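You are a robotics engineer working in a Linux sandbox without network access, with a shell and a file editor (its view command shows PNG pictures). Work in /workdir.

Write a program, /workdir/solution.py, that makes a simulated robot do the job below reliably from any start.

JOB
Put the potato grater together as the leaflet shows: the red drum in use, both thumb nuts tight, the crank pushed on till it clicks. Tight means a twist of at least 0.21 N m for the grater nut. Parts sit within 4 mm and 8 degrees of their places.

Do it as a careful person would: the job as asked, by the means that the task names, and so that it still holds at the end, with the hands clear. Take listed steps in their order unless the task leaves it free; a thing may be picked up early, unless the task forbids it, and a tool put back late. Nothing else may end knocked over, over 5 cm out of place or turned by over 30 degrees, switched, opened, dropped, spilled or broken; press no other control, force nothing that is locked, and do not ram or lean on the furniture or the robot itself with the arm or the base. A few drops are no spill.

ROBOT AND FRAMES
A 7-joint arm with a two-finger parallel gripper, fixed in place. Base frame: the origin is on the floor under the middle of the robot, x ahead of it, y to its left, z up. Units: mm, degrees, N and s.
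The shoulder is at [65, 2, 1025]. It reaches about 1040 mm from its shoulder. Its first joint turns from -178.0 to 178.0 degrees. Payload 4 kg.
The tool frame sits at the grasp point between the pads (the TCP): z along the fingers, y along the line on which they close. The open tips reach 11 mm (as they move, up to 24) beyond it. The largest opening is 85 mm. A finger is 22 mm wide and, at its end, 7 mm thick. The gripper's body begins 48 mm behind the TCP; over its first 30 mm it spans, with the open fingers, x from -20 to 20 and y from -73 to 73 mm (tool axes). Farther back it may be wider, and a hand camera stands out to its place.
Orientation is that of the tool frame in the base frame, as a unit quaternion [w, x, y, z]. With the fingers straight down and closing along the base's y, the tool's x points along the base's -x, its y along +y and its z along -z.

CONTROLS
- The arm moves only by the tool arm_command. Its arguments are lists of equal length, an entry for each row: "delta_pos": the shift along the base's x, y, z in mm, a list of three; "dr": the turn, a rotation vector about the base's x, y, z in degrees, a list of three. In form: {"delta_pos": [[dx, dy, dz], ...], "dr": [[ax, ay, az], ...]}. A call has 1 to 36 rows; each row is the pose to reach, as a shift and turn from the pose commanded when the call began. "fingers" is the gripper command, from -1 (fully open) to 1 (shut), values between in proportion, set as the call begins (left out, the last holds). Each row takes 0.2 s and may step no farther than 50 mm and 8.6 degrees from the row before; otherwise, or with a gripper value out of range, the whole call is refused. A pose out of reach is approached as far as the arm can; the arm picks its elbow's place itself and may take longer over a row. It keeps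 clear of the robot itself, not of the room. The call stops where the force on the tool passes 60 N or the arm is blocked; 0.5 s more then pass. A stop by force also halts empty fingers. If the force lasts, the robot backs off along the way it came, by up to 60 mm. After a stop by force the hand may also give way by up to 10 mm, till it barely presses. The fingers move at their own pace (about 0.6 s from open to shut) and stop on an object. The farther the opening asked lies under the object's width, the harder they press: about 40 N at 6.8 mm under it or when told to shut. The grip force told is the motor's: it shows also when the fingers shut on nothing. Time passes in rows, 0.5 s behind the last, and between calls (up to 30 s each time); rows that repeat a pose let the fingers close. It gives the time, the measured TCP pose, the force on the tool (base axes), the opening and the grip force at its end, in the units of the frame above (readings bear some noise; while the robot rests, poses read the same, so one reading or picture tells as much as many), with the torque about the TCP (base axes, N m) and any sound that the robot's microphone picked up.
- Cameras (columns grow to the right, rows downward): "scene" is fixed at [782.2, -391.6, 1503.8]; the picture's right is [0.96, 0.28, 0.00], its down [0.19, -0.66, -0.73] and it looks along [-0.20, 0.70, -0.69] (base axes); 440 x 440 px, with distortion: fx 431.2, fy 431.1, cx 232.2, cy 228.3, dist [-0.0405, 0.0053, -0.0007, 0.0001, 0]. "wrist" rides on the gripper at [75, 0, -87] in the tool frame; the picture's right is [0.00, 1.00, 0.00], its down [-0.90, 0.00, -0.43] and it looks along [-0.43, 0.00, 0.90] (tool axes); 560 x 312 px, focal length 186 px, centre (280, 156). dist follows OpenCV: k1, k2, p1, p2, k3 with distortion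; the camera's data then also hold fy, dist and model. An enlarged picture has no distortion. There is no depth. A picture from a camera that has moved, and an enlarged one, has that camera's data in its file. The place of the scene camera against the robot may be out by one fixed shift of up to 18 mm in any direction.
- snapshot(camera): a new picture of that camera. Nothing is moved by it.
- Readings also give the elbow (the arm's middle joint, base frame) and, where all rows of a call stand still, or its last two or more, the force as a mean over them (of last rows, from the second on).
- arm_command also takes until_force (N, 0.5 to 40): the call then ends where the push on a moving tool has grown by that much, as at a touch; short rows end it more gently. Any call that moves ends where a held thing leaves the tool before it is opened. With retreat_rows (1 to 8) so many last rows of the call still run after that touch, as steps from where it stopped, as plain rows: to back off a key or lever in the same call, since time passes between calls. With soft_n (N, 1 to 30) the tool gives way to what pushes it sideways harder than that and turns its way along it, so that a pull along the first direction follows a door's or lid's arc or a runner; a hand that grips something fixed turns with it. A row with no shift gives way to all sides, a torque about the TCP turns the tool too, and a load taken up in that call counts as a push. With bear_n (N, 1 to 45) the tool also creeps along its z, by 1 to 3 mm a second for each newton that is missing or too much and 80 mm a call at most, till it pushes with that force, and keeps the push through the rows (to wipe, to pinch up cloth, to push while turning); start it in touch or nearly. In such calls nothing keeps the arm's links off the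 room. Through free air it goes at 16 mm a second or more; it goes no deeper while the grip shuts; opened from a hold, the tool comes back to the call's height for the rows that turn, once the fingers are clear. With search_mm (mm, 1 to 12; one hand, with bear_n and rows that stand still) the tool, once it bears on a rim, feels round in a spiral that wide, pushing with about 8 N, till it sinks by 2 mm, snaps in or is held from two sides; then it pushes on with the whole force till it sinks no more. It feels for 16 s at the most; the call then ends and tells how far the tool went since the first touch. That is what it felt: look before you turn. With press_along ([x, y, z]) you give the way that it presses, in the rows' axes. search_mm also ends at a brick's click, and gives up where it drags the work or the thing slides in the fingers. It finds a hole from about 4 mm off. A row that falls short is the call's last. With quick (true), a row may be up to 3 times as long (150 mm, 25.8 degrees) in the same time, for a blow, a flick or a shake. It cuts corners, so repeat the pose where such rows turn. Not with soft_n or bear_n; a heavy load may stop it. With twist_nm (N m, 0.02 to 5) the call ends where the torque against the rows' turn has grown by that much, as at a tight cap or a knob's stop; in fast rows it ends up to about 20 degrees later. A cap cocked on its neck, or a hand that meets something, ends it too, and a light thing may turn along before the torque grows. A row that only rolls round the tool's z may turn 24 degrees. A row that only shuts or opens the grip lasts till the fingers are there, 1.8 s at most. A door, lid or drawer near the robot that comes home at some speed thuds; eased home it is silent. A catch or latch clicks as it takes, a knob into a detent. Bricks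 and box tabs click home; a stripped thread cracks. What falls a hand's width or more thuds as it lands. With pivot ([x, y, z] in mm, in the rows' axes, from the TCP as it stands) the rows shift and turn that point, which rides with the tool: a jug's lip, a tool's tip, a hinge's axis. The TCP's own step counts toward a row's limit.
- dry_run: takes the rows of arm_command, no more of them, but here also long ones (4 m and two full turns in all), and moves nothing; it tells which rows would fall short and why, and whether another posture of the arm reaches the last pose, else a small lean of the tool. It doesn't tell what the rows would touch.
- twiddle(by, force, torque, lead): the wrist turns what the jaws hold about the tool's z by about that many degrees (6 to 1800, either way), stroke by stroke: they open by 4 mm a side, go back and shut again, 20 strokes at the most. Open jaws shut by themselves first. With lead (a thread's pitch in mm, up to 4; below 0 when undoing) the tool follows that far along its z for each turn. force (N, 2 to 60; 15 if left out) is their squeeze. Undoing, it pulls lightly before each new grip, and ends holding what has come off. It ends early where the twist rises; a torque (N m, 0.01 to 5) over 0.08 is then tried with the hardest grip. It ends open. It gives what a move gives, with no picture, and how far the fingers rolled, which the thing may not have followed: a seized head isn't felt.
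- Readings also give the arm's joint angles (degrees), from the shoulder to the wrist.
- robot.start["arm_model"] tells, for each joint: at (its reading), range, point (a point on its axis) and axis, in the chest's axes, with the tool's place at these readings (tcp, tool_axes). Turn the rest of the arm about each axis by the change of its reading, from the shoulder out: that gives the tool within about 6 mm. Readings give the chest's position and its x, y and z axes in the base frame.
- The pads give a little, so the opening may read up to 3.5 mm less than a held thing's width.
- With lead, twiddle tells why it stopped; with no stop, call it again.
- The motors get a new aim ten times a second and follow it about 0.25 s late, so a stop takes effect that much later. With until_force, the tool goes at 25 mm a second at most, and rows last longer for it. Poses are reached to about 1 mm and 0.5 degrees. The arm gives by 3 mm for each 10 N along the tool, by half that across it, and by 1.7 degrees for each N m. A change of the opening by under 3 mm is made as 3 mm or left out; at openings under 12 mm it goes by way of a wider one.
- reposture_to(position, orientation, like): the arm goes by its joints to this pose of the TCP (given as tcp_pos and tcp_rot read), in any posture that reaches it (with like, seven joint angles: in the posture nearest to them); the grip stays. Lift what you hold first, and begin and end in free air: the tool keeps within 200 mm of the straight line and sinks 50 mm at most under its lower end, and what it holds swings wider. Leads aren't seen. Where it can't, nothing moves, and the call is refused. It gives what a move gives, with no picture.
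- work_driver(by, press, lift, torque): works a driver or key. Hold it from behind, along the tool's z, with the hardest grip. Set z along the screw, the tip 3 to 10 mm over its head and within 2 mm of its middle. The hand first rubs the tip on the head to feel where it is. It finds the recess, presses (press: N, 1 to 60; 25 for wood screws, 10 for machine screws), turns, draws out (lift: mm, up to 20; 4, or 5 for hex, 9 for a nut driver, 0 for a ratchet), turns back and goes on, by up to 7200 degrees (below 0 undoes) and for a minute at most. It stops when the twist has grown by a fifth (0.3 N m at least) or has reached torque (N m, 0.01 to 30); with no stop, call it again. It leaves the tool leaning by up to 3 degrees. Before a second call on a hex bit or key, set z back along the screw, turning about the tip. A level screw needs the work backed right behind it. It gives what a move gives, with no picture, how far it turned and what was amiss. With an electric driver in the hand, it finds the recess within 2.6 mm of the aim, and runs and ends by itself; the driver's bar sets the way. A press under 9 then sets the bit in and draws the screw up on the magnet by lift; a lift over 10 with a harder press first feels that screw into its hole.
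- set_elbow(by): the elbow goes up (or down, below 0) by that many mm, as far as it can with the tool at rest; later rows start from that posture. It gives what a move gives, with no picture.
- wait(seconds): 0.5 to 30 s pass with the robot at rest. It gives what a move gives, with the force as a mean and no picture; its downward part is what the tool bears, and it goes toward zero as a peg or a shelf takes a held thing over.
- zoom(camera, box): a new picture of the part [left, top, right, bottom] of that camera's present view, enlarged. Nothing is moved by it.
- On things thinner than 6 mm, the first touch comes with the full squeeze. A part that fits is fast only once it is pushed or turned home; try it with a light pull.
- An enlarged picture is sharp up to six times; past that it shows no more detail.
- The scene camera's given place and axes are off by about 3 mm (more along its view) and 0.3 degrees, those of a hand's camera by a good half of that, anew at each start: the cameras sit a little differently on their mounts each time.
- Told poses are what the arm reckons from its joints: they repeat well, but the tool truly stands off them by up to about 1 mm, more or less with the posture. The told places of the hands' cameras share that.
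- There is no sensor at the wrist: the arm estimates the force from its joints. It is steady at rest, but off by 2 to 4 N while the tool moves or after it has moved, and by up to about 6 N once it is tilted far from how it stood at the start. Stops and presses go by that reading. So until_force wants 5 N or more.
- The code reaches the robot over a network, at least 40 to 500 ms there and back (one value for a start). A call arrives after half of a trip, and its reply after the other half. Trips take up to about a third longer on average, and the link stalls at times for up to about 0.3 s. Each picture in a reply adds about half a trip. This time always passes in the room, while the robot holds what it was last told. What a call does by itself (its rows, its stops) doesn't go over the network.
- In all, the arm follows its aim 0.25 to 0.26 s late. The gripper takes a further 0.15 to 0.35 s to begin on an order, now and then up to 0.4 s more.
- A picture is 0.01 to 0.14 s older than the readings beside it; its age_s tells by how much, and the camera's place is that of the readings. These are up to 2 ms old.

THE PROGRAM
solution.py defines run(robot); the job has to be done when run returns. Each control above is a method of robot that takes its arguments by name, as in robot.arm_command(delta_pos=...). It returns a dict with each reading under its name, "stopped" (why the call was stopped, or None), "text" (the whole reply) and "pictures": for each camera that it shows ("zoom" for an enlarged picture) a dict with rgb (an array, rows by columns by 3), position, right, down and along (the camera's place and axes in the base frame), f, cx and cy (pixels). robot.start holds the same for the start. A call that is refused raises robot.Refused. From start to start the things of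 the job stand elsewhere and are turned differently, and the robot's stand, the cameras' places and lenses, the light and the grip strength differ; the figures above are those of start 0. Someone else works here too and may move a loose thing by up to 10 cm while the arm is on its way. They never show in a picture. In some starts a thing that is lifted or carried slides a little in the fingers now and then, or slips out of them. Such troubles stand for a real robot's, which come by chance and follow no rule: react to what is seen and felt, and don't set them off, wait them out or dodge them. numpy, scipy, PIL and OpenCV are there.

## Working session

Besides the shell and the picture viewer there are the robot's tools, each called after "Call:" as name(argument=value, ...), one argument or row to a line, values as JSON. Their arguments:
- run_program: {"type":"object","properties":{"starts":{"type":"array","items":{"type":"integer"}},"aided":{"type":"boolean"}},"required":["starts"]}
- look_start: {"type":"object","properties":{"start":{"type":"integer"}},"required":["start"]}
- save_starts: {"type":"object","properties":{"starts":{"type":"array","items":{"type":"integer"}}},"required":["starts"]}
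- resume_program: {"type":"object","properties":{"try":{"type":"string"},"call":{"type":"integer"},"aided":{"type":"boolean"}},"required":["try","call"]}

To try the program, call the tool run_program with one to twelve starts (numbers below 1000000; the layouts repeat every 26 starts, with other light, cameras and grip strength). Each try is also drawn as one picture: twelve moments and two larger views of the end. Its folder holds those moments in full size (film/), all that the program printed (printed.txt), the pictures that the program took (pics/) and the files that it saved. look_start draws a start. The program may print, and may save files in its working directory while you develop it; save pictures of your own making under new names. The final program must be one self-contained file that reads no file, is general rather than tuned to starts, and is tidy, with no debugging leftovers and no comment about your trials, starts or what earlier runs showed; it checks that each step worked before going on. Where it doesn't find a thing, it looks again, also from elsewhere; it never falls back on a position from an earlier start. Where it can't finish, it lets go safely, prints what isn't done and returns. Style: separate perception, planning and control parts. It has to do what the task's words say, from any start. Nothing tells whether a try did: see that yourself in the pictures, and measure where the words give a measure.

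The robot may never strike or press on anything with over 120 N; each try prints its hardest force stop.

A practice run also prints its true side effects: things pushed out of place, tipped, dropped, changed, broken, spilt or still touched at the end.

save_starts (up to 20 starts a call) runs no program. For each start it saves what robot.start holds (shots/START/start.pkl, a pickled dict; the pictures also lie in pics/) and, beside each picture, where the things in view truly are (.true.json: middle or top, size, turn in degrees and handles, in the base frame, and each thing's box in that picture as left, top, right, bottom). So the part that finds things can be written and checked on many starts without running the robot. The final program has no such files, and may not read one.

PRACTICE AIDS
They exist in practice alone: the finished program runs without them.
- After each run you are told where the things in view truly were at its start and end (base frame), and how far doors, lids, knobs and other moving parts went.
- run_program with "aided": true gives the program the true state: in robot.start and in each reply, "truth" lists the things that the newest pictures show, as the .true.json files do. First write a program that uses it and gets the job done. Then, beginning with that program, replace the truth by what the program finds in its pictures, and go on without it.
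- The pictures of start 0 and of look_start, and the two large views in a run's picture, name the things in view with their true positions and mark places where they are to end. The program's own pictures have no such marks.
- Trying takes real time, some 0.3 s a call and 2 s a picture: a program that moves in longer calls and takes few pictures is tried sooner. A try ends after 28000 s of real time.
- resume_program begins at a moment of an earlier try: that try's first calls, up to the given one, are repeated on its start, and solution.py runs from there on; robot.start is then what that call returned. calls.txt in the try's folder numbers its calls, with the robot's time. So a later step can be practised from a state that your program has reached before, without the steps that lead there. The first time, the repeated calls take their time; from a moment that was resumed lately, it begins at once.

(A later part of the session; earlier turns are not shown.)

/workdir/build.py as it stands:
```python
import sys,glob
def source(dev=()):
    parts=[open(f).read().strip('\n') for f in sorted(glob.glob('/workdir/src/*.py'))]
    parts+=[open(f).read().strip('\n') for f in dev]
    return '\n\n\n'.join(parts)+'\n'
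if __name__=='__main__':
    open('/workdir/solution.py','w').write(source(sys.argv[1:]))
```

```bash
cd /workdir && cat dev/hooks.py && cat lg.py && cat exp/L.py && cat dev/x4.py && cat resume.py
```

```text
import pickle, time, traceback
from PIL import Image
np.set_printoptions(legacy='1.25', precision=1, suppress=True, linewidth=200)
DEV = dict(calls=0, t=0, job=None, truth=[], n=0, state=None, t0=time.time())
LOG = open('log.txt', 'w')
def log(*a):
    print(f"[{DEV['calls']} {DEV['t']:.0f}s]", *a, file=LOG, flush=True)
class Proxy:
    def __init__(s, r): s.r = r; s.Refused = r.Refused; s.start = r.start
    def __getattr__(s, name):
        def f(**k):
            DEV['calls'] += 1
            r = getattr(s.r, name)(**k)
            DEV['t'] = r.get('time_s', DEV['t'])
            if 'truth' in r: DEV['truth'] = r['truth']
            if name != 'zoom':
                o = {a: (np.round(b, 2).tolist() if a != 'like' else '') for a, b in k.items() if a not in ('delta_pos', 'dr', 'position', 'orientation')}
                extra = [l for l in r['text'].split('\n') if l.split(':')[0] not in ('time_s', 'tcp_pos', 'tcp_rot', 'contact_force', 'torque', 'width', 'finger_force', 'joint angles', 'elbow', 'chest position', 'chest axes', "joints allow a turn about the tool's z of", 'mean force') and l.strip()]
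                log('  .', name[:7], len(k.get('dr', ())), o or '', r['tcp_pos'], 'F', r['contact_force'], 'M', r['torque'], 'w', r['width'], 'q', np.round(r['joint angles']).astype(int), '|'.join(extra)[:330])
            return r
        return f
def _wrap(cls, name, before=None, after=None):
    old = getattr(cls, name)
    def new(self, *a, **k):
        try: before and before(self, *a, **k)
        except Exception: log('HOOK', traceback.format_exc()[-300:])
        r = old(self, *a, **k)
        try: after and after(self, r, *a, **k)
        except Exception: log('HOOK', traceback.format_exc()[-300:])
        return r
    setattr(cls, name, new)
def _draw(v, shape, where):
    im = v.rgb.copy()
    P = apply(where, shape.seen_edges(apply(inverse(where), v.eye), 300)[0]); P = P[v.shows(P, [])]
    for x, y in v.project(P)[0].round().astype(int): im[y, x] = (0, 255, 255)
    return im
def _save(tag, views, shape, where):
    DEV['n'] += 1
    ims = [_draw(v, shape, where) if where is not None else v.rgb for v in views]
    Image.fromarray(np.hstack(ims)).save(f"o{DEV['calls']:03d}_{tag.replace(' ', '')}.jpg", quality=90)
def _name(shape):
    return next(t.name for t in DEV['job'].scene.things if t.shape is shape)
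def _rel(m):
    b = DEV['job'].scene.base.pose; r = inverse(b) @ m
    return f"{r[:3, 3]} z{r[:3, 2].round(2).tolist()} x{r[:3, 0].round(2).tolist()}"
def _fs(f): return 'None' if f is None else f"q{f.quality:.2f} e{f.edges:.2f} c{f.colour:.2f} s{f.shown:.1f}"
_refine = refine
def refine(shape, start, views, screens, span=3.0, give=FREE, *a, **k):
    f = _refine(shape, start, views, screens, span, give, *a, **k)
    import sys
    who = sys._getframe(1).f_code.co_name
    if who == 'fit': who = sys._getframe(2).f_code.co_name
    if who == 'doubtful_steps': log('FINAL', _name(shape), _fs(f))
    elif who not in ('best', '<listcomp>', '<genexpr>', 'polish', 'find_on_shaft', 'review', 'fit_held', 'square_up', 'calibrate') and give is not HELD:
        log(who, _name(shape), _fs(f), 'moved', apply(f.pose, shape.middle) - apply(start, shape.middle), rotvec(f.pose[:3, :3] @ start[:3, :3].T), _rel(f.pose))
        _save(who + '_' + _name(shape), views[-2:] if who != 'take' else views[-1:], shape, f.pose)
    elif who == 'review' and f.quality < .62: log(who, _name(shape), _fs(f))
    return f
TRUE = {'plate':'side plate','block':'bearing block','yellow drum':'fine drum','blue drum':'medium drum','red drum':'coarse drum','dish':'catch dish','chute':'feed chute','pusher':'potato pusher','brush':'drum brush','nut':'grater nut','crank':'grater crank', 'base': 'grater base'}
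HELDS = []
def _err(name, shape, where, axes=np.eye(3)):
    c = apply(where, shape.middle); L = [t for t in DEV['truth'] if t['name'] == TRUE.get(name)]
    if not L: return ''
    t = min(L, key=lambda t: np.linalg.norm(c - t['centre']))
    return f"err{axes.T @ (c - t['centre'])} t{angle_between(where[:3, 2], Z) - t['tilt']:.0f}"
def _held(self, r, thing, gripped, view):
    f, slid = r; T = view.tool[:3, :3]
    log('held', thing.name, 'SLID' * slid, _fs(f), 'moved', T.T @ (apply(f.pose, thing.shape.middle) - apply(gripped, thing.shape.middle)), T.T @ rotvec(f.pose[:3, :3] @ gripped[:3, :3].T), _err(thing.name, thing.shape, f.pose, T))
    _save('held_' + thing.name, [view], thing.shape, f.pose)
    HELDS.append((DEV['calls'], self.things.index(thing), gripped, [t.pose for t in self.things]))
_wrap(Scene, 'fit_held', after=_held)
_wrap(Scene, 'square_up', after=lambda s, r, t, v: log('square', t.name, round(t.tilt, 1), _err(t.name, t.shape, t.pose)))
def _best(self, f, *a):
    if len(self.views) <= 2 or f is None or f.quality < .6: log('search', _name(self.shape), len(self.views), _fs(f), (apply(f.pose, self.shape.middle), round(angle_between(f.pose[:3, 2], Z)), _rel(f.pose) if DEV['job'].scene.base.pose is not None else '') if f else '')
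    if len(self.views) <= 2: _save('search_' + _name(self.shape), self.views, self.shape, f and f.pose)
_wrap(Search, 'best', after=_best)
def _move(self, m, thing, *a, **k):
    if isinstance(m, tuple): m = m[0]
    log('PLAN', thing.name, m and (m.seat.name, round(m.cost, 1), 'open', m.opening, 'w', m.hold.width, 'tcp', m.hold.tool[:3, 3], 'lean', m.pick is not None and round(angle_between(m.pick[:3, 2], -Z)), round(angle_between((m.goal @ m.hold.tool)[:3, 2], -Z))))
_wrap(Planner, 'next_move', after=_move)
_wrap(Watcher, 'doubtful_steps', after=lambda s, r: (log('DOUBT', [x.name for x in r]), DEV['truth'] and truth(DEV['job'])))
_wrap(Planner, 'aside', after=_move)
_wrap(Planner, 'in_the_way', after=lambda s, r, *a: r and log('INTHEWAY', [t.name for t in r]))
_wrap(Scene, 'calibrate', after=lambda s, *a: log('CAL', s.camera.error[:3, 3], rotvec(s.camera.error[:3, :3]).round(2).tolist(), s.table, s.base.middle))
_wrap(Fitter, 'slide_in', after=lambda s, r, home, seat, *a, **k: log('INSERT', seat.name, 'short', round(s.short_of(home, seat), 1)))
_wrap(Seat, 'misfit', after=lambda s, r, t: log('MISFIT', t.name, np.round(r, 1)) if r[1] < 30 else None)
def _snap(self, *a, **k):
    S = self.scene
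    st = dict(table=S.table, rim=S.rim, poses=[t.pose for t in S.things], fitted={SEATS.index(a): S.things.index(b) for a, b in S.fitted.items()}, balance=S.camera.balance, error=S.camera.error, facing=self.watcher.facing, fast=[S.things.index(t) for t in self.fitter.fast], mount=self.arm.mount, start={k: DEV['start'][k] for k in ('arm_model', 'chest position')}, cam=(self.arm.focal, self.arm.centre, self.arm.frame))
    pickle.dump(st, open(f"state{DEV['calls']:03d}.pkl", 'wb'))
    log('STEP', a[0].name if a else '')
_wrap(Job, 'complete', before=_snap, after=lambda s, *a: DEV['truth'] and truth(s))
_view_init = View.__init__
VIEWS = []
def _vi(self, picture, tool, opening, camera):
    _view_init(self, picture, tool, opening, camera)
    VIEWS.append((DEV['calls'], dict({k: v for k, v in picture.items() if k != 'rgb'}, png=cv2.imencode('.png', picture['rgb'])[1] if DEV.get('keep', 1) else None), tool, opening, DEV['truth']))
View.__init__ = _vi
_sb = Setback.__init__
def _sbi(self, *a): _sb(self, *a); log('SETBACK', *a)
Setback.__init__ = _sbi
def make_job(robot):
    st = DEV['state']
    if st is None:
        job = Job(Proxy(robot), robot.start); DEV['job'] = job; DEV['start'] = robot.start
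        return job
    start = dict(robot.start, **st['start'])
    start['pictures'] = {'wrist': dict(position=np.zeros(3), right=X, down=Y, along=Z, f=st['cam'][0], cx=st['cam'][1][0], cy=st['cam'][1][1], rgb=np.zeros((312, 560, 3), np.uint8))}
    start['pictures']['scene'] = start['pictures']['wrist']
    job = Job(Proxy(robot), start); DEV['job'] = job; S = job.scene; DEV['start'] = start
    S.table, S.rim, S.camera.balance, S.camera.error, job.watcher.facing, job.arm.mount = (st[k] for k in ('table', 'rim', 'balance', 'error', 'facing', 'mount'))
    for t, p in zip(S.things, st['poses']): t.pose = p
    S.fitted = {SEATS[a]: S.things[b] for a, b in st['fitted'].items()}
    job.watcher.survey = lambda: None
    job.fitter.fast = {S.things[k] for k in st.get('fast', [])}
    return job
def main(job): job.run()
def run(robot):
    try:
        main(make_job(robot))
    except Exception:
        log(traceback.format_exc()); print('CRASH')
    finally:
        try: _snap(DEV['job'])
        except Exception: pass
        pickle.dump(VIEWS, open('views.pkl', 'wb')); pickle.dump(HELDS, open('helds.pkl', 'wb'))
        log('real', round(time.time() - DEV['t0']), 'cpu', round(time.process_time()))
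def truth(job, final=False):
    T = job.arm.robot.r.snapshot(camera='scene').get('truth', []); DEV['calls'] += 1
    T = T + [t for t in DEV['truth'] if not any(t['name'] == u['name'] and np.linalg.norm(np.subtract(t['centre'], u['centre'])) < 20 for u in T)]
    names = {'plate':'side plate','block':'bearing block','yellow drum':'fine drum','blue drum':'medium drum','red drum':'coarse drum','dish':'catch dish','chute':'feed chute','pusher':'potato pusher','brush':'drum brush','nut':'grater nut','crank':'grater crank'}
    B = [t for t in T if t['name'] == 'grater base']
    if B: DEV['base'] = B[0]
    if 'base' not in DEV: return
    b = job.scene.base.pose; out = []; worst = 0
    off = apply(b, job.scene.base.shape.middle) - DEV['base']['centre'] + (0, 0, -.5)
    for step, thing in job.scene.fitted.items():
        c = apply(b @ step.pose, thing.shape.middle) - off
        L = [t for t in T if t['name'] == names[step.name]]
        if not L: out.append(step.name + '?'); continue
        t = min(L, key=lambda t: np.linalg.norm(c - t['centre'])); d = b[:3, :3].T @ (t['centre'] - c); tilt = min(t['tilt'], abs(t['tilt'] - 90))
        worst = max(worst, np.linalg.norm(d))
        if np.linalg.norm(d) > 2 or tilt > 2: out.append(f"{step.name}{d}t{tilt}")
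    log('TRUTH', len(job.scene.fitted), f'worst {worst:.1f}', 'baseoff', off, ' '.join(out))
# lg.py RUN [from [to]] [-a]: compact log
import sys,re,glob
a=[x for x in sys.argv[1:] if x[0]!='-']; allp='-a' in sys.argv
for f in sorted(glob.glob(f'runs/{a[0]}/log.txt')):
    print('==',f)
    lo=int(a[1]) if len(a)>1 else 0; hi=int(a[2]) if len(a)>2 else 10**9
    L=open(f).read().split('\n')
    if '-t' in sys.argv: L=[l for l in L if l.startswith('[')][-lo:]; lo=0
    for l in L:
        m=re.match(r'\[(\d+) (\d+)s\] (.*)',l)
        if not m:
            if len(a)==1: print(l[:200])
            continue
        n=int(m[1]); s=m[3]
        if not lo<=n<=hi: continue
        if s.startswith('  .'):
            if 'set_elb' in s and 'stopped' not in s: continue
            if not allp and not re.search(r'\] \S*(heard|stopped|out of|sank|search|felt)|heard|bear_n',s): continue
            s=re.sub(r' M \[[^]]*\]','',s); s=s.replace('arm_com','').replace('the force on the tool changed by as much as was asked; the commanded pose now lies on the row\'s line, as far along as the tool got','touch')
            if '-q' not in sys.argv: s=re.sub(r' q \[[^]]*\]','',s)
        if '-b' in sys.argv and re.match(r'take|review|search',s) and not re.search(r'q0\.[0-6]|None',s): continue
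        if '-s' in sys.argv and not re.match(r'DOUBT|SETBACK|PLAN|TRUTH|INTHEWAY|HOOK|real|Trace',s): continue
        s=re.sub(r' x\[[^]]*\]','',s); s=re.sub(r'array\(|np.float64','',s); s=re.sub(r'\s+',' ',s).replace('[ ','[').replace(', ',' ').replace("'",'')
        print(n,s[:170] if s[1]!="." else s[:260])
exec(open('/workdir/exp/lib.py').read());exec(open('/workdir/exp/dbg.py').read())
import glob
def load_views(run,cam):
    out=[]
    for rec in pickle.load(open(f'runs/{run}/views.pkl','rb')):
        c,p,tool,op=rec[:4]
        v=View(dict(p,rgb=cv2.imdecode(p['png'],1)),tool,op,cam);v.call=c;v.age=p.get('age_s');v.rec=rec;out.append(v)
    return out
def scene_of(run):
    st=pickle.load(open(sorted(glob.glob(f'runs/{run}/state*.pkl'))[0],'rb'));S=Scene();S.camera.balance,S.camera.error,S.table,S.rim=st['balance'],st['error'],st['table'],st['rim'];return S
def herr(th,P,v):
    c=apply(P,th.shape.middle);L=[t for t in v.rec[4] if t['name']==TRUE[th.name]]
    if not L: return None
    t=min(L,key=lambda t:np.linalg.norm(c-t['centre']));return np.r_[v.tool[:3,:3].T@(c-t['centre']),angle_between(P[:3,2],Z)-t['tilt']]
def state_scene(run,c0):
    S=scene_of(run);st=pickle.load(open(f'runs/{run}/state{c0:03d}.pkl','rb'))
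    for t,p in zip(S.things,st['poses']): t.pose=p
    S.fitted={SEATS[a]:S.things[b] for a,b in st['fitted'].items()}
    return S,Planner(S,Kinematics(st['start']))
def fs(f): return 'None' if f is None else f"q{f.quality:.2f} e{f.edges:.2f} c{f.colour:.2f} s{f.shown:.1f}"
def peek(job, tag):
    T = job.arm.robot.r.snapshot(camera='scene').get('truth', []); DEV['calls'] += 1
    T = T + job.arm.robot.r.snapshot(camera='wrist').get('truth', []); DEV['calls'] += 1
    b = inverse(job.scene.base.pose); out = {}
    for t in T:
        c = apply(b, t['centre'])
        if t['name'] in ('side plate', 'bearing block', 'coarse drum', 'grater crank', 'grater base', 'catch dish'):
            ref = {'side plate': SLOTS, 'bearing block': SLOTS, 'coarse drum': [MID + 10], 'grater crank': [MID + 64 + 29], 'grater base': [0], 'catch dish': [MID]}[t['name']]
            k = np.abs(c[0] - np.array(ref)).argmin(); out[t['name'].split()[1][:5] + str(k)] = f"{c[0] - ref[k]:.1f}/{t['tilt']:.0f}"
    log('PEEK', tag, ' '.join(f'{k}={v}' for k, v in sorted(out.items())), job.arm.reply['contact_force'])
def push_on(self, home, seat):
    arm, clicks, job = self.arm, self.arm.clicks, DEV['job']
    peek(job, 'before')
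    for depth in list(np.arange(-9, 0, 3)) + list(np.arange(0, 19, 1.5)):
        if arm.clicks > clicks: break
        arm.line(shifted(home, depth * seat.way), 2); peek(job, f'd{depth}')
    for depth in (4, 2, 0, -2, -3, -4):
        arm.line(shifted(home, depth * seat.way), 2); peek(job, f'back{depth}')
    self.let_go(); peek(job, 'open'); self.mover.back_off(); peek(job, 'off')
    raise SystemExit
Fitter.push_on = push_on
def main(job):
    try: job.run()
    except SystemExit: pass
# resume.py TRY CALL [dev files]: builds solution.py with the job's state at that call
import sys,pickle,base64,build
raw=open(f'runs/{sys.argv[1]}/state{int(sys.argv[2]):03d}.pkl','rb').read()
open('solution.py','w').write(build.source(['dev/hooks.py']+sys.argv[3:])+f"\nimport base64\nDEV['state']=pickle.loads(base64.b64decode({base64.b64encode(raw)!r}));DEV['calls']={int(sys.argv[2])}\n")
```

```bash
cd /workdir && for r in 7 8 10 12; do n=$(grep -n "STEP crank" runs/018_start$r/log.txt | head -1 | sed 's/.*\[\([0-9]*\) .*/\1/'); m=$(grep "STEP pusher" runs/018_start$r/log.txt | head -1 | sed 's/^\[\([0-9]*\) .*/\1/'); python3 lg.py 018_start$r $n $m -b | grep -v "^[0-9]* \(grip\|square\|fit\|review\)" | cut -c1-190; done
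```

```text
== runs/018_start7/log.txt
445 TRUTH 9 worst 1.4 baseoff [-1.3 -0.5 1.2] 
445 STEP crank
451 PLAN crank (crank 5.5 open 40 w 22 tcp [52.  17.3 39. ]) lean 0 0)
459 held crank q0.74 e0.69 c0.84 s2.0 moved [-0.1 -0.1 -0.1] [-0. -0.2 0.1] err[-0.1 0.2 -1.9] t0
461 held crank q0.73 e0.67 c0.83 s2.0 moved [-0.1 0. -0.3] [-0. -0.2 0. ] err[0.1 0.4 -1.1] t0
462 sight base q0.64 e0.91 c0.62 s1.2 moved [0.4 -0.1 -0.2] [0. -0. 0.1] [0.4 0.1 -0.2] z[0.0 -0.0 1.0]
464 held crank q0.71 e0.66 c0.79 s2.0 moved [-0.1 0. -0.3] [-0. -0.2 0. ] err[0.8 0.1 -2.3] t0
465 sight base q0.56 e0.69 c0.76 s1.2 moved [-0.1 0. -0.1] [0. 0. 0.] [-0.2 -0. -0.1] z[0.0 -0.0 1.0]
467 INSERT crank short -2.8
470  . 3 [666.7 268.1 843.8] F [2.0 -0.6 -0.2] w 22.0 heard: snap
478 MISFIT crank [-0.1 0.4 0.2]
479 TRUTH 10 worst 1.4 baseoff [-1.3 -0.5 1.2] 
479 STEP pusher
== runs/018_start8/log.txt
489 TRUTH 9 worst 1.4 baseoff [0.1 0.1 0.7] 
489 STEP crank
496 PLAN crank (crank 4.1 open 23.3 w 5.3 tcp [31.8 21.7 17.4]) lean 15 15)
504 held crank q0.81 e0.81 c0.80 s3.5 moved [0.3 -0.1 0.8] [0. -0. -0.1] err[0.1 0. -1.9] t-0
506 held crank q0.76 e0.75 c0.76 s3.5 moved [-0. -0.3 0.6] [0.1 -0.2 -0.1] err[0.9 -0.2 -2.1] t0
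507 sight base q0.83 e0.83 c0.83 s2.3 moved [-0.2 0. 0. ] [-0. -0. 0.] [-0.1 -0.2 0. ] z[-0.0 -0.0 1.0]
509 held crank q0.77 e0.77 c0.77 s3.5 moved [-0.1 -0.1 0.1] [0. -0.1 -0. ] err[0.6 -0.6 -1.6] t0
510 sight base q0.76 e0.78 c0.71 s2.2 moved [-0.3 0.2 0. ] [0. -0. -0.1] [-0.2 -0.2 0. ] z[0.0 -0.0 1.0]
511 INSERT crank short -3.0
513  . 3 [578.4 204.7 848.3] F [3.0 -2.4 1.5] w 5.5 heard: snap
522 MISFIT crank [-0.9 0.4 0.3]
523 TRUTH 10 worst 1.1 baseoff [0.1 0.1 0.7] 
523 STEP pusher
== runs/018_start10/log.txt
448 TRUTH 9 worst 1.8 baseoff [-0.8 0.2 1. ] 
448 STEP crank
455 PLAN crank (crank 3.7 open 23.3 w 5.3 tcp [26.  22.4 17.4]) lean 0 15)
463 held crank q0.85 e0.83 c0.88 s3.2 moved [-0.1 0.3 -0.5] [-0.1 -0.1 0.1] err[0.2 0.5 -2.1] t0
465 held crank q0.76 e0.70 c0.89 s3.2 moved [-0.3 0.4 -0.5] [-0.1 -0.2 0.2] err[0.7 0.3 -2.3] t-0
466 sight base q0.72 e0.85 c0.49 s2.0 moved [0.3 0.1 -0.1] [0. -0. 0.1] [0.3 0.2 -0.1] z[-0.0 -0.0 1.0]
468 held crank q0.80 e0.75 c0.88 s3.2 moved [-0.3 0.3 -0.5] [-0.1 -0.1 0.1] err[0.5 0.2 -1.3] t-0
469 sight base q0.72 e0.82 c0.54 s2.1 moved [0.3 0.1 -0.1] [0. -0. 0.1] [0.3 0.2 -0.1] z[0.0 -0.0 1.0]
471 INSERT crank short -3.3
474  . 3 [557.2 -181.5 841.4] F [4.0 -1.2 0.4] w 5.5 heard: snap
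482 MISFIT crank [0.7 0.6 0.3]
483 TRUTH 10 worst 1.8 baseoff [-0.8 0.2 1. ] 
483 STEP pusher
== runs/018_start12/log.txt
534 TRUTH 9 worst 1.9 baseoff [1.2 0.3 0.8] 
534 STEP crank
541 PLAN crank (crank 3.8 open 23.3 w 5.3 tcp [26.  22.4 17.4]) lean 0 30)
549 held crank q0.81 e0.77 c0.89 s3.2 moved [-0.2 -0.2 -0.7] [0. -0.3 -0.1] err[0. 0.1 -0.6] t0
551 held crank q0.79 e0.77 c0.83 s3.1 moved [-0.5 -0.1 -0.4] [0. -0.5 0. ] err[0.8 -0.5 -0.1] t-0
552 sight base q0.72 e0.80 c0.81 s1.6 moved [-0.2 -0.2 -0.2] [0. -0. -0.] [0.3 0.1 -0.2] z[0.0 -0.0 1.0]
554 held crank q0.81 e0.79 c0.84 s3.1 moved [-0.4 -0.1 -0.5] [0. -0.2 -0. ] err[0.4 -0.4 -0.6] t-0
555 sight base q0.74 e0.85 c0.77 s1.6 moved [-0.1 -0.2 -0.2] [-0. -0. 0.] [0.2 0.2 -0.2] z[0.0 -0.0 1.0]
556 INSERT crank short -2.5
558  . 2 [422.9 104.3 831.7] F [-1.8 -2.3 -0.9] w 5.8 heard: snap
566 MISFIT crank [1.6 0.4 0.2]
567 TRUTH 10 worst 2.2 baseoff [1.2 0.3 0.8] crank[1.1 -1.8 -0.5]t0
567 STEP pusher
```

```bash
cd /workdir && grep PEEK runs/017_start9/log.txt | cut -c1-220
```

```text
[477 1159s] PEEK before base0=0.9/0 block0=0.2/0 block1=1.3/0 crank0=19.7/90 dish0=0.8/0 drum0=1.0/90 plate0=0.3/0 plate1=0.4/0 [-0.3, -1.5, -1.8]
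[480 1162s] PEEK d-9 base0=0.9/0 block0=0.2/0 block1=1.3/0 crank0=9.5/90 dish0=0.8/0 drum0=1.0/90 plate0=0.3/0 plate1=0.4/0 [-1.8, -2.1, -1.4]
[483 1165s] PEEK d-6 base0=0.9/0 block0=-1.8/2 block1=1.3/0 crank0=6.4/90 dish0=0.8/0 drum0=-1.0/90 plate0=-0.7/2 plate1=0.4/0 [0.4, -1.7, -1.5]
[486 1168s] PEEK d-3 base0=0.9/0 block1=1.3/0 crank0=3.3/90 dish0=0.8/0 drum0=-1.1/90 plate0=-0.7/2 plate1=0.4/0 [0.8, -2.4, -2.1]
[489 1170s] PEEK d0.0 base0=0.9/0 block1=0.4/0 crank0=0.5/90 dish0=0.8/0 drum0=-2.1/90 plate0=-0.7/2 plate1=0.4/0 [0.0, -2.0, -1.2]
[492 1173s] PEEK d1.5 base0=0.9/0 block1=-0.6/1 crank0=-1.8/90 dish0=0.8/0 drum0=-3.2/90 plate0=-0.7/2 plate1=-0.6/1 [1.2, -1.9, -1.1]
[495 1175s] PEEK d3.0 base0=0.9/0 block1=1.3/0 crank0=-2.8/90 dish0=0.8/0 drum0=-4.2/90 plate0=-1.7/2 plate1=0.4/0 [-0.3, -2.6, -1.4]
[498 1178s] PEEK d4.5 base0=0.9/0 block1=1.3/0 crank0=-3.8/90 dish0=0.8/0 drum0=-5.2/90 plate0=-1.8/3 plate1=0.4/0 [0.3, -2.5, -2.1]
[501 1180s] PEEK d6.0 base0=0.9/0 block1=1.3/0 crank0=-5.6/90 dish0=0.8/0 drum0=-7.2/90 plate0=-1.8/4 plate1=0.4/0 [0.3, -2.6, -1.4]
[504 1183s] PEEK d7.5 base0=0.9/0 block1=0.4/0 crank0=-7.7/90 dish0=0.8/0 drum0=-7.2/90 plate0=-2.8/4 plate1=0.4/0 [-0.2, -3.5, -1.3]
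[507 1185s] PEEK back4 base0=0.9/0 block1=1.3/0 crank0=-4.8/90 dish0=0.8/0 drum0=-4.2/90 plate0=-0.8/2 plate1=0.4/0 [1.0, -2.4, -3.0]
[510 1188s] PEEK back2 base0=0.9/0 block1=0.4/0 crank0=-1.6/90 dish0=0.8/0 drum0=-2.3/90 plate0=0.2/0 plate1=0.4/0 [-0.2, -1.1, -1.9]
[513 1190s] PEEK back0 base0=0.9/0 block1=0.4/0 crank0=0.5/90 dish0=0.8/0 drum0=0.9/90 plate0=0.2/0 plate1=0.4/0 [0.5, -1.2, -2.3]
[516 1193s] PEEK back-2 base0=0.9/0 block1=0.4/0 crank0=1.3/90 dish0=0.8/0 drum0=0.9/90 plate0=0.2/0 plate1=0.4/0 [0.9, -1.3, -2.3]
[519 1195s] PEEK back-3 base0=0.9/0 block0=1.1/1 block1=1.3/0 crank0=3.3/90 dish0=0.8/0 drum0=2.8/90 plate0=1.1/1 plate1=0.4/0 [0.8, -1.0, -1.2]
[522 1198s] PEEK back-4 base0=0.9/0 block0=0.0/0 block1=2.3/1 crank0=3.5/90 dish0=0.8/0 drum0=4.0/90 plate0=0.2/0 plate1=0.4/1 [0.1, -1.2, -2.0]
[525 1200s] PEEK open base0=0.9/0 block0=0.0/0 block1=1.3/0 crank0=2.9/90 dish0=0.8/0 drum0=3.0/90 plate0=0.2/0 plate1=0.4/0 [0.0, -1.3, -1.0]
[528 1204s] PEEK off base0=0.9/0 block1=1.3/0 crank0=2.9/90 dish0=0.8/0 drum0=3.0/90 plate0=0.2/0 plate1=0.4/0 [-0.6, -1.6, -0.7]
```

```bash
cd /workdir && for r in 6 11; do n=$(grep -n "STEP crank" runs/018_start$r/log.txt | head -1 | sed 's/.*\[\([0-9]*\) .*/\1/'); m=$(grep "STEP pusher" runs/018_start$r/log.txt | head -1 | sed 's/^\[\([0-9]*\) .*/\1/'); python3 lg.py 018_start$r $n $m -b -a | grep -v "^[0-9]* \(grip\|square\|fit\|review\)" | cut -c1-170 | head -90; done
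```

```text
== runs/018_start6/log.txt
461 TRUTH 9 worst 1.8 baseoff [0.3 -0.6 0.4] 
461 STEP crank
462  . 9 [677.8 -45.8 844.5] F [-0.6 -1.5 -0.7] w 85.2 
465  . 14 [681.8 8.7 872.2] F [0.0 -0.3 -0.8] w 85.2 
467 PLAN crank (crank 5.7 open 40 w 22 tcp [52.  17.3 39. ]) lean 0 0)
468  . 1 {fingers: 0.06} [681.8 8.7 872.3] F [-0.2 -0.5 -0.7] w 40.3 
469  . 8 [702.7 21.5 823.1] F [1.5 -1.7 0.5] w 40.3 
471  . 11 {until_force: 9} [703.4 20.5 779.7] F [2.2 -2.6 0.4] w 40.3 
472  . 1 {fingers: 1.0} [703.4 20.5 780.1] F [1.7 -2.2 1.1] w 22.0 
473  . 5 {until_force: 10} [703.0 20.2 794.5] F [0.4 -1.4 -1.2] w 22.0 
474  . 4 [703.1 21.3 818.0] F [0.2 -2.5 -1.5] w 22.0 
475 held crank q0.68 e0.61 c0.80 s2.1 moved [0.1 -0. 0.5] [-0. 0.1 0. ] err[0.1 -0.3 -1.2] t-0
476  . 18 [577.4 212.2 973.0] F [1.2 -2.5 0.2] w 22.0 
477  . 18 [370.4 307.1 842.6] F [2.4 -0.4 -0.3] w 22.0 
479 held crank q0.71 e0.69 c0.76 s2.1 moved [0.1 -0.1 0.8] [-0. 0.1 0. ] err[0.5 -0.3 -0.5] t0
480 sight base q0.60 e0.77 c0.63 s1.4 moved [0.2 -0.1 0.1] [0. -0. -0.1] [-0.2 -0.1 0.1] z[-0.0 0.0 1.0]
481  . 4 [375.1 302.6 844.3] F [1.3 -1.8 0.2] w 22.0 
482 held crank q0.69 e0.63 c0.79 s2.1 moved [0.1 0.1 0.4] [-0. 0.1 0. ] err[0.7 -0.6 -0.7] t-0
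483 sight base q0.55 e0.68 c0.60 s1.4 moved [0. -0.3 -0.1] [-0. 0. 0.1] [-0.2 0.1 -0.1] z[0.0 -0.0 1.0]
484  . 4 [374.0 301.4 843.1] F [0.4 -2.6 0.2] w 22.0 
485  . 11 {until_force: 7} [388.8 282.9 843.9] F [0.7 -0.1 -0.2] w 22.0 
485 INSERT crank short -3.7
486  . 2 [388.7 281.5 843.2] F [0.1 0.7 0.4] w 22.0 
487  . 2 [389.8 281.0 843.8] F [-1.1 0.7 -2.3] w 22.0 
488  . 3 [390.3 279.9 843.3] F [-1.7 1.1 0.5] w 22.0 heard: snap
489  . 6 [385.2 286.2 843.5] F [2.0 -1.9 -1.1] w 22.0 
490  . 1 {fingers: 0.26} [385.3 286.1 843.6] F [1.7 -1.9 -1.2] w 31.3 
491  . 6 [385.2 286.5 889.0] F [-1.1 -2.1 -1.1] w 31.3 
492  . 3 [397.5 353.1 907.3] F [-0.6 -2.0 -0.6] w 31.3 
493  . 1 {fingers: -1.0} [397.6 353.0 907.3] F [0.0 -2.0 -0.9] w 85.2 
495  . 10 [453.2 364.1 907.3] F [-2.9 -1.3 -1.0] w 85.2 
496 MISFIT crank [-1.8 0.3 0.2]
497 TRUTH 10 worst 5.7 baseoff [0.3 -0.6 0.4] plate[-2.9 0.7 0.5]t3 red drum[-2.7 0.8 -0.5]t0 block[-5.7 0.3 -0.5]t3 crank[-2.7 0.4 -0.5]t0
497 STEP pusher
== runs/018_start11/log.txt
504 TRUTH 9 worst 1.5 baseoff [0.2 1. 1.3] 
504 STEP crank
505  . 18 [487.3 -455.1 843.1] F [-0.8 0.9 1.2] w 85.0 
508  . 14 [439.3 -521.3 843.0] F [1.2 2.0 0.2] w 85.0 
510 PLAN crank (crank 3.7 open 23.3 w 5.3 tcp [26.  17.4 17.4]) lean 0 30)
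511  . 1 {fingers: 0.45} [439.4 -521.3 843.2] F [1.2 2.0 0.2] w 24.2 
512  . 16 [432.3 -453.2 824.9] F [-0.3 0.7 1.5] w 24.2 
514  . 11 {until_force: 9} [432.4 -453.2 779.8] F [0.5 -0.2 0.9] w 23.8 
515  . 1 {fingers: 1.0} [432.4 -453.1 779.6] F [0.4 0.3 0.2] w 5.5 
516  . 5 {until_force: 10} [432.8 -453.5 792.9] F [-0.2 -0.1 -2.6] w 5.5 
517  . 4 [432.1 -453.5 817.7] F [-0.5 0.8 -1.7] w 5.5 
518 held crank SLID q0.76 e0.69 c0.89 s3.2 moved [-0.4 0.4 8.2] [-0.1 14.2 0.1] err[0.4 0.3 7. ] t0
518 PLAN crank (crank 2.8 open 5.5 w 5.5 tcp [32.6 24.7 17. ]) lean False 29)
519  . 17 [598.1 -269.0 841.6] F [0.6 1.5 -0.7] w 5.5 
520 held crank q0.74 e0.68 c0.85 s3.6 moved [-0.2 0.4 -0.2] [-0.1 -0.1 0.1] err[0.3 0.5 6.9] t-1
521 sight base q0.70 e0.84 c0.64 s1.7 moved [0.6 -0. -0.4] [0. 0. 0.1] [0.5 0.3 -0.4] z[0.0 -0.0 1.0]
522  . 4 [593.0 -266.0 842.4] F [0.0 0.8 -1.8] w 5.5 
523 held crank q0.78 e0.73 c0.88 s3.1 moved [-0.2 0.1 -0.2] [-0. -0.1 0. ] err[0.6 0. 7.2] t0
524 sight base q0.67 e0.83 c0.57 s1.6 moved [0.7 -0.2 -0.3] [0. 0. 0.1] [0.6 0.3 -0.3] z[0.0 -0.0 1.0]
525  . 4 [593.5 -265.3 841.3] F [-0.2 0.9 -1.5] w 5.5 
526  . 11 {until_force: 7} [575.3 -251.6 841.7] F [0.7 0.0 0.1] w 5.5 
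526 INSERT crank short -3.0
527  . 3 [572.9 -251.1 841.7] F [0.4 0.8 0.1] w 5.5 
528  . 2 [572.3 -250.1 841.7] F [0.3 0.2 -0.1] w 5.5 
529  . 2 [571.3 -249.2 841.5] F [1.6 -1.1 -0.4] w 5.5 
530  . 2 [570.2 -249.3 842.5] F [3.4 -1.7 -1.7] w 5.5 
531  . 3 [569.7 -247.9 841.9] F [3.9 -3.0 -1.7] w 5.5 
532  . 3 [568.6 -247.2 841.8] F [6.4 -5.0 -2.1] w 5.5 
533  . 3 [567.9 -246.6 842.7] F [9.1 -7.0 -1.6] w 5.5 
534  . 3 [567.4 -246.2 843.4] F [12.9 -8.4 -0.4] w 5.5 
535  . 4 [566.6 -245.6 844.0] F [19.2 -12.3 0.4] w 5.5 
536  . 4 [565.4 -244.8 843.9] F [23.1 -15.4 3.3] w 5.9 
537  . 8 [582.1 -256.5 837.8] F [-0.2 3.2 3.5] w 5.5 
537 SETBACK the crank does not go in
538  . 2 [582.0 -256.6 837.8] F [-0.1 2.9 3.3] w 5.5 
539  . 4 [581.4 -258.3 861.0] F [-0.3 -1.4 -0.2] w 5.5 
540  . 6 [597.8 -268.9 842.5] F [-0.1 0.4 0.2] w 5.5 
541 held crank q0.75 e0.69 c0.88 s3.6 moved [-0.2 0.4 -0.1] [-0.1 -0.1 0.1] err[0.4 0.1 7.2] t-0
542 sight base q0.63 e0.69 c0.63 s1.8 moved [-0.3 0.3 0.1] [0. -0. 0.] [-0.4 0.1 0.1] z[-0.0 -0.0 1.0]
543  . 4 [592.7 -265.6 841.7] F [0.6 -0.5 -0.7] w 5.5 
544 held crank q0.77 e0.70 c0.89 s3.6 moved [-0. 0.4 -0. ] [-0.1 -0.1 0. ] err[0.4 1.1 7.2] t-1
545 sight base q0.61 e0.74 c0.52 s1.7 moved [-0.3 0.5 0. ] [0. -0. 0.1] [-0.5 0.2 0. ] z[0.0 -0.0 1.0]
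546  . 4 [592.3 -264.8 842.9] F [0.6 -0.5 -0.6] w 5.5 
547  . 11 {until_force: 7} [573.6 -251.9 842.1] F [0.4 -0.3 -0.8] w 5.5 
547 INSERT crank short -2.8
548  . 3 [572.5 -249.3 841.7] F [0.3 0.0 -1.6] w 5.5 
549  . 3 [570.9 -249.2 842.2] F [0.8 0.5 -1.1] w 5.5 
550  . 2 [569.9 -248.3 842.1] F [0.9 0.1 -1.6] w 5.5 
551  . 2 [568.6 -247.6 843.3] F [1.5 -0.3 -1.1] w 5.5 
552  . 3 [567.7 -247.0 842.2] F [1.7 -0.8 1.0] w 5.5 
553  . 3 [565.6 -245.8 842.7] F [1.8 -0.4 1.5] w 5.5 
554  . 2 [565.2 -245.4 842.6] F [2.8 -1.6 2.8] w 5.5 
555  . 3 [564.3 -244.4 842.5] F [4.5 -3.6 1.7] w 5.5 
556  . 3 [563.6 -243.9 842.4] F [5.5 -4.6 2.6] w 5.5 
557  . 3 [563.0 -242.7 842.2] F [9.0 -5.6 1.0] w 5.5 
558  . 8 [590.4 -263.0 840.9] F [-0.6 0.3 0.3] w 5.5 
558 SETBACK the crank does not go in
559  . 2 [590.3 -262.8 840.5] F [-0.7 0.3 0.0] w 5.5 
560  . 4 [590.6 -263.2 866.2] F [-1.9 0.9 -1.2] w 5.5 
561  . 4 [598.3 -269.1 843.1] F [-0.3 0.3 -0.6] w 5.5 
562 held crank q0.68 e0.60 c0.82 s3.2 moved [0.4 -0.1 1.1] [0.1 -0.4 -0. ] err[0.9 1. 6.6] t-0
563 sight base q0.63 e0.73 c0.54 s1.8 moved [-0.1 0.5 -0.1] [0. 0. 0.1] [-0.4 0.4 -0.1] z[0.0 -0.0 1.0]
564  . 4 [591.8 -265.0 842.3] F [0.8 0.6 0.4] w 5.5 
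565 held crank q0.76 e0.71 c0.86 s3.1 moved [-0. 0.2 -0.1] [-0. 0. 0.1] err[0.2 -0.1 6.6] t0
566 sight base q0.60 e0.67 c0.58 s1.8 moved [-0.4 0.3 0.2] [-0. -0. 0.1] [-0.5 0. 0.2] z[-0.0 -0.0 1.0]
567  . 4 [591.9 -265.0 842.2] F [0.8 0.7 0.4] w 5.5 
568  . 10 {until_force: 7} [574.4 -252.0 842.2] F [0.7 -0.2 0.5] w 5.5 
568 INSERT crank short -2.3
569  . 3 [572.6 -250.3 842.9] F [0.6 0.3 0.2] w 5.5 
570  . 2 [570.4 -249.5 842.2] F [0.4 0.9 1.3] w 5.5 
571  . 2 [570.0 -249.1 842.0] F [0.1 1.0 0.1] w 5.5 
572  . 2 [568.4 -247.9 842.2] F [-0.6 0.3 -0.9] w 5.5 
573  . 2 [567.4 -246.7 842.3] F [-0.5 0.4 -1.2] w 5.5 
574  . 2 [566.1 -246.7 842.5] F [0.2 0.6 -1.2] w 5.5 
575  . 3 [565.4 -245.1 842.5] F [1.8 -2.8 -0.5] w 5.5 
576  . 2 [564.4 -244.6 842.7] F [2.8 -2.5 -1.1] w 5.5 
577  . 3 [563.8 -244.1 842.5] F [4.3 -3.6 -0.2] w 5.5 
578  . 3 [562.8 -243.4 842.8] F [6.4 -5.6 -0.6] w 5.5 
579  . 8 [590.0 -264.2 841.5] F [-0.1 0.5 0.6] w 5.5 
579 SETBACK the crank does not go in
580  . 2 [590.1 -264.1 841.6] F [-0.1 0.6 0.5] w 5.5 
581  . 4 [589.9 -264.4 866.1] F [-1.2 0.2 -0.4] w 5.5 
581 PLAN crank (spot 0.3 open 5.5 w 5.5 tcp [32.6 24.7 16.9]) lean False 14)
582  . 22 [592.9 -57.7 789.7] F [0.1 -0.5 1.1] w 5.5 
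583 held crank SLID q0.77 e0.75 c0.80 s3.2 moved [3.9 -0.2 8.4] [0. 14.4 -0. ] err[3.6 0.5 13.7] t0
583 SETBACK the crank has slid in the fingers
584  . 2 [592.8 -57.6 789.4] F [0.2 -0.4 1.2] w 5.5 
585  . 4 [593.2 -57.3 814.5] F [-0.1 -0.4 -0.6] w 5.5 
585 PLAN crank (spot 1.1 open 5.5 w 5.5 tcp [39.1 31.5 17.2]) lean False 29)
```

```bash
cd /workdir && cat exp/h1.py; cat exp/lib.py | head -30; grep -h "SLID" runs/01[68]_*/log.txt | cut -c1-170
```

```text
exec(open('/workdir/exp/c1.py').read().split("if __name__")[0])
def scene_of(run):
    st=pickle.load(open(sorted(glob.glob(f'runs/{run}/state*.pkl'))[0],'rb'));S=Scene();S.camera.balance,S.camera.error,S.table,S.rim=st['balance'],st['error'],st['table'],st['rim'];return S
def herr(th,P,v):
    c=apply(P,th.shape.middle);L=[t for t in v.rec[4] if t['name']==TRUE[th.name]]
    if not L: return None
    t=min(L,key=lambda t:np.linalg.norm(c-t['centre']));return np.r_[v.tool[:3,:3].T@(c-t['centre']),angle_between(P[:3,2],Z)-t['tilt']]
if __name__=='__main__':
  R={}
  for run in sys.argv[1:]:
    S=scene_of(run);V={v.call:v for v in load_views(run,S.camera)};last=(-99,None)
    for c,k,g,poses in pickle.load(open(f'runs/{run}/helds.pkl','rb')):
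        th=S.things[k];v=V[c]
        for t,p in zip(S.things,poses): t.pose=p
        if c-last[0]>9 or k!=last[1]: first=inverse(v.tool)@g;cur={}
        last=(c,k)
        if th.name=='dish' or (th.name=='crank' and c>670): continue
        e=herr(th,v.tool@first,v)
        if e is None: continue
        R.setdefault((th.name,'nominal'),[]).append(np.r_[e,0])
        for name,H in (('a',(0.25,0.5,1,0.5,0.7,0.5)),('b',(0.5,0.5,2,0.5,1.5,0.5))):
            HELD=H;f,s=S.fit_held(th,v.tool@cur.get(name,first),v)
            if s: cur[name]=inverse(v.tool)@f.pose
            R.setdefault((th.name,name),[]).append(np.r_[herr(th,f.pose,v),s])
  for k,e in R.items(): e=np.array(e);print(k,len(e),'rms',np.sqrt((e[:,:4]**2).mean(0)).round(1),'max',np.abs(e[:,:4]).max(0).round(1),int(e[:,4].sum()))
import os
os.environ['OMP_NUM_THREADS']=os.environ['OPENBLAS_NUM_THREADS']='1'
import sys,pickle,time,json
sys.path.insert(0,'/workdir')
import build
open('/workdir/tmp/_sol.py','w').write(build.source())
exec(compile(build.source(),'/workdir/tmp/_sol.py','exec'))
cv2.setNumThreads(1)
from PIL import Image
np.set_printoptions(precision=2,suppress=True,linewidth=170)
def save(ims,out,cols):
    h=max(i.shape[0] for i in ims);w=max(i.shape[1] for i in ims)
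    ims=[np.pad(i,((0,h-i.shape[0]),(0,w-i.shape[1]),(0,0))) for i in ims]
    while len(ims)%cols: ims.append(np.zeros_like(ims[0]))
    Image.fromarray(np.vstack([np.hstack(ims[i:i+cols]) for i in range(0,len(ims),cols)])).save(out)
[164 221s] held dish SLID q0.64 e0.51 c0.88 s5.7 moved [-1.9 -0.1  1.6] [0.  0.1 0. ] err[-1.5  0.1  2.1] t0
[201 286s] held red drum SLID q0.70 e0.70 c0.71 s3.8 moved [-1.9 -0.1  0.2] [ 0. -0. -0.] err[-0.7  0.6  0.9] t-1
[94 157s] held plate SLID q0.84 e0.87 c0.79 s3.9 moved [0.3 0.3 3.2] [ 0. -2. -0.] err[ 0.3 -0.  -0.1] t1
[270 450s] held block SLID q0.94 e0.93 c0.95 s7.9 moved [-1.2 -0.1  7.1] [ 0.1 13.4 -0.1] err[-1.7  0.3  6. ] t13
[272 453s] held block SLID q0.88 e0.94 c0.77 s8.5 moved [ 0.5 -0.1  0.7] [ 0.1  0.3 -0.1] err[-1.2  0.   6.3] t13
[334 558s] held chute SLID q0.76 e0.77 c0.73 s11.1 moved [-0.3 -0.1 15.1] [ 0.1 -0.2 -0. ] err[-0.6  0.7 -0.2] t0
[471 1131s] held crank SLID q0.68 e0.63 c0.89 s1.8 moved [ 1.   0.1 -3.6] [-0.   0.1  0. ] err[ 1.3  0.  -2.2] t1
[194 288s] held red drum SLID q0.80 e0.78 c0.83 s5.2 moved [ 1.3  0.2 -0.7] [-0.  -0.3  0.1] err[-0.9  0.9 -1.3] t0
[293 431s] held block SLID q0.62 e0.52 c0.80 s7.6 moved [ 1.7 -0.  14.3] [ 0.  -9.5 -0. ] err[-4.   1.9 11.3] t60
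[560 1181s] held crank SLID q0.73 e0.66 c0.86 s2.2 moved [ 2.2  0.  -2.6] [0.  0.5 0. ] err[ 1.5 -0.2 -3.5] t-0
[157 216s] held dish SLID q0.63 e0.50 c0.86 s6.9 moved [-1.1  0.  -0.9] [0.  0.3 0.1] err[-0.3 -0.3 -0.6] t0
[159 222s] held dish SLID q0.68 e0.55 c0.93 s6.8 moved [ 1.3 -0.1 -1.6] [0.  3.7 0. ] err[ 1.6  0.4 -2.4] t4
[264 408s] held block SLID q0.79 e0.83 c0.72 s6.8 moved [-1.2 -0.3  0.5] [ 0.1 -0.3 -0. ] err[-1.4 -0.3 -0.4] t-1
[190 301s] held red drum SLID q0.75 e0.73 c0.79 s5.1 moved [ 1.8 -0.2 -0.3] [ 0.  -0.1 -0.2] err[-0.3 -0.1 -2.3] t0
[229 372s] held block SLID q0.61 e0.83 c0.20 s6.3 moved [-12.5   0.    1.2] [  0.  -28.2  -0.1] err[-12.9  -0.3   0.4] t28
[235 381s] held block SLID q0.73 e0.78 c0.62 s5.1 moved [ 7.4 -0.   4.8] [ 0.   5.1 -0. ] err[-5.2 -0.7  5.1] t-23
[280 471s] held block SLID q0.59 e0.78 c0.22 s6.8 moved [-17.6  -0.    7.4] [  0.  -28.8  -0. ] err[-17.8   0.2   6.6] t27
[631 1449s] held yellow drum SLID q0.72 e0.66 c0.83 s2.4 moved [ 1.4  0.3 -2.1] [-0.1 -2.2 -0. ] err[ 0.4 -0.2 -1.5] t2
[92 130s] held plate SLID q0.91 e0.88 c0.95 s5.2 moved [-0.4  0.3  6.2] [ 0.  -0.6  0. ] err[-0.4  0.4 -1.7] t-1
[239 367s] held block SLID q0.86 e0.98 c0.65 s2.1 moved [-2.   0.   2.2] [-0.  -1.5  0. ] err[-1.7  1.1  0.3] t2
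[571 1216s] held crank SLID q0.67 e0.67 c0.78 s1.8 moved [ 0.6 -0.  -2.3] [ 0.  -4.4  0. ] err[ 0.1 -1.5 -3.6] t4
[593 1258s] held crank SLID q0.56 e0.44 c0.79 s2.8 moved [ 6.6 -0.   3. ] [-0.  10.2  0. ] err[-0.5 -0.5 -4. ] t-12
[598 1262s] held crank SLID q0.57 e0.48 c0.74 s2.7 moved [-1.9 -0.1  3.7] [ 0.  -0.9 -0. ] err[-2.2 -0.8 -0.2] t-11
[155 224s] held dish SLID q0.71 e0.61 c0.91 s7.1 moved [-1.6 -0.   0.7] [ 0.   0.1 -0.1] err[-1.3 -0.8  0.8] t1
[164 258s] held dish SLID q0.73 e0.64 c0.91 s7.1 moved [-1.   0.1  2.2] [-0.   0.3 -0.2] err[-1.6 -0.9  1.2] t-0
[404 652s] held nut SLID q0.75 e0.84 c0.58 s7.1 moved [-1.2  0.3  2.1] [-0.1  1.  -0. ] err[-0.7  0.2 -0.6] t1
[447 891s] held nut SLID q0.65 e0.54 c0.85 s4.4 moved [-17.2  -0.  -15.2] [ -0.  -54.8   0. ] err[-15.1  -0.5 -15.7] t53
[453 910s] held nut SLID q0.60 e0.49 c0.82 s3.8 moved [-13.2   0.3  42.7] [-0.1 23.6 -0.1] err[-28.2  -0.2  26.7] t32
[518 1185s] held crank SLID q0.76 e0.69 c0.89 s3.2 moved [-0.4  0.4  8.2] [-0.1 14.2  0.1] err[0.4 0.3 7. ] t0
[583 1274s] held crank SLID q0.77 e0.75 c0.80 s3.2 moved [ 3.9 -0.2  8.4] [ 0.  14.4 -0. ] err[ 3.6  0.5 13.7] t0
[613 1324s] held crank SLID q0.69 e0.58 c0.89 s3.1 moved [-1.7 -0.1  0.5] [ 0.  -6.1 -0. ] err[-0.5  0.  -0.6] t0
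[670 1424s] held blue drum SLID q0.65 e0.58 c0.78 s2.8 moved [-1.5  0.  -2.2] [-0.  -6.7  0. ] err[-1.9 -0.2 -4.1] t-7
[724 1514s] held brush SLID q0.68 e0.75 c0.56 s2.1 moved [-4.1 -0.3  7.1] [ 0.2  1.6 -0. ] err[-3.7 -0.1  5.3] t2
[767 1583s] held blue drum SLID q0.62 e0.72 c0.43 s2.5 moved [ 0.1  0.1 -2.6] [-0.  -2.2  0. ] err[ 0.9  0.3 -3.2] t2
[323 480s] held block SLID q0.82 e0.92 c0.63 s6.3 moved [-2.9 -0.1  5.5] [ 0.1 -0.2 -0.1] err[-4.4 -0.3  5.1] t1
[617 1261s] held brush SLID q0.71 e0.77 c0.60 s2.3 moved [-4.1  0.1  6.6] [-0.1  1.6  0. ] err[-3.3  0.1  7.4] t2
[653 1314s] held blue drum SLID q0.72 e0.64 c0.85 s2.2 moved [-5.3  0.   8.2] [ 0.  -0.  -0.1] err[-4.7 -0.6  8.1] t-0
[694 1412s] held blue drum SLID q0.85 e0.85 c0.84 s2.2 moved [ 1.8  0.  -4.1] [ 0.  -0.1 -0. ] err[-2.5 -0.2  5. ] t-1
[517 1170s] held pusher SLID q0.81 e0.76 c0.90 s5.4 moved [-1.2  0.2  1.5] [-0.1 -1.2  0. ] err[-1.7  0.2  0.6] t1
[269 415s] held block SLID q0.82 e0.88 c0.71 s6.6 moved [-1.9  0.   3.5] [-0.   0.2  0. ] err[-1.9 -0.6  0.9] t-1
[157 248s] held dish SLID q0.68 e0.57 c0.90 s7.0 moved [-1.9 -0.   1.7] [0.  0.5 0.1] err[-0.7 -0.   0.8] t0
[350 557s] held chute SLID q0.73 e0.72 c0.76 s10.5 moved [-1.3 -0.  -0.2] [-0.  -0.4 -0.1] err[-0.4  0.1 -0.9] t0
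```

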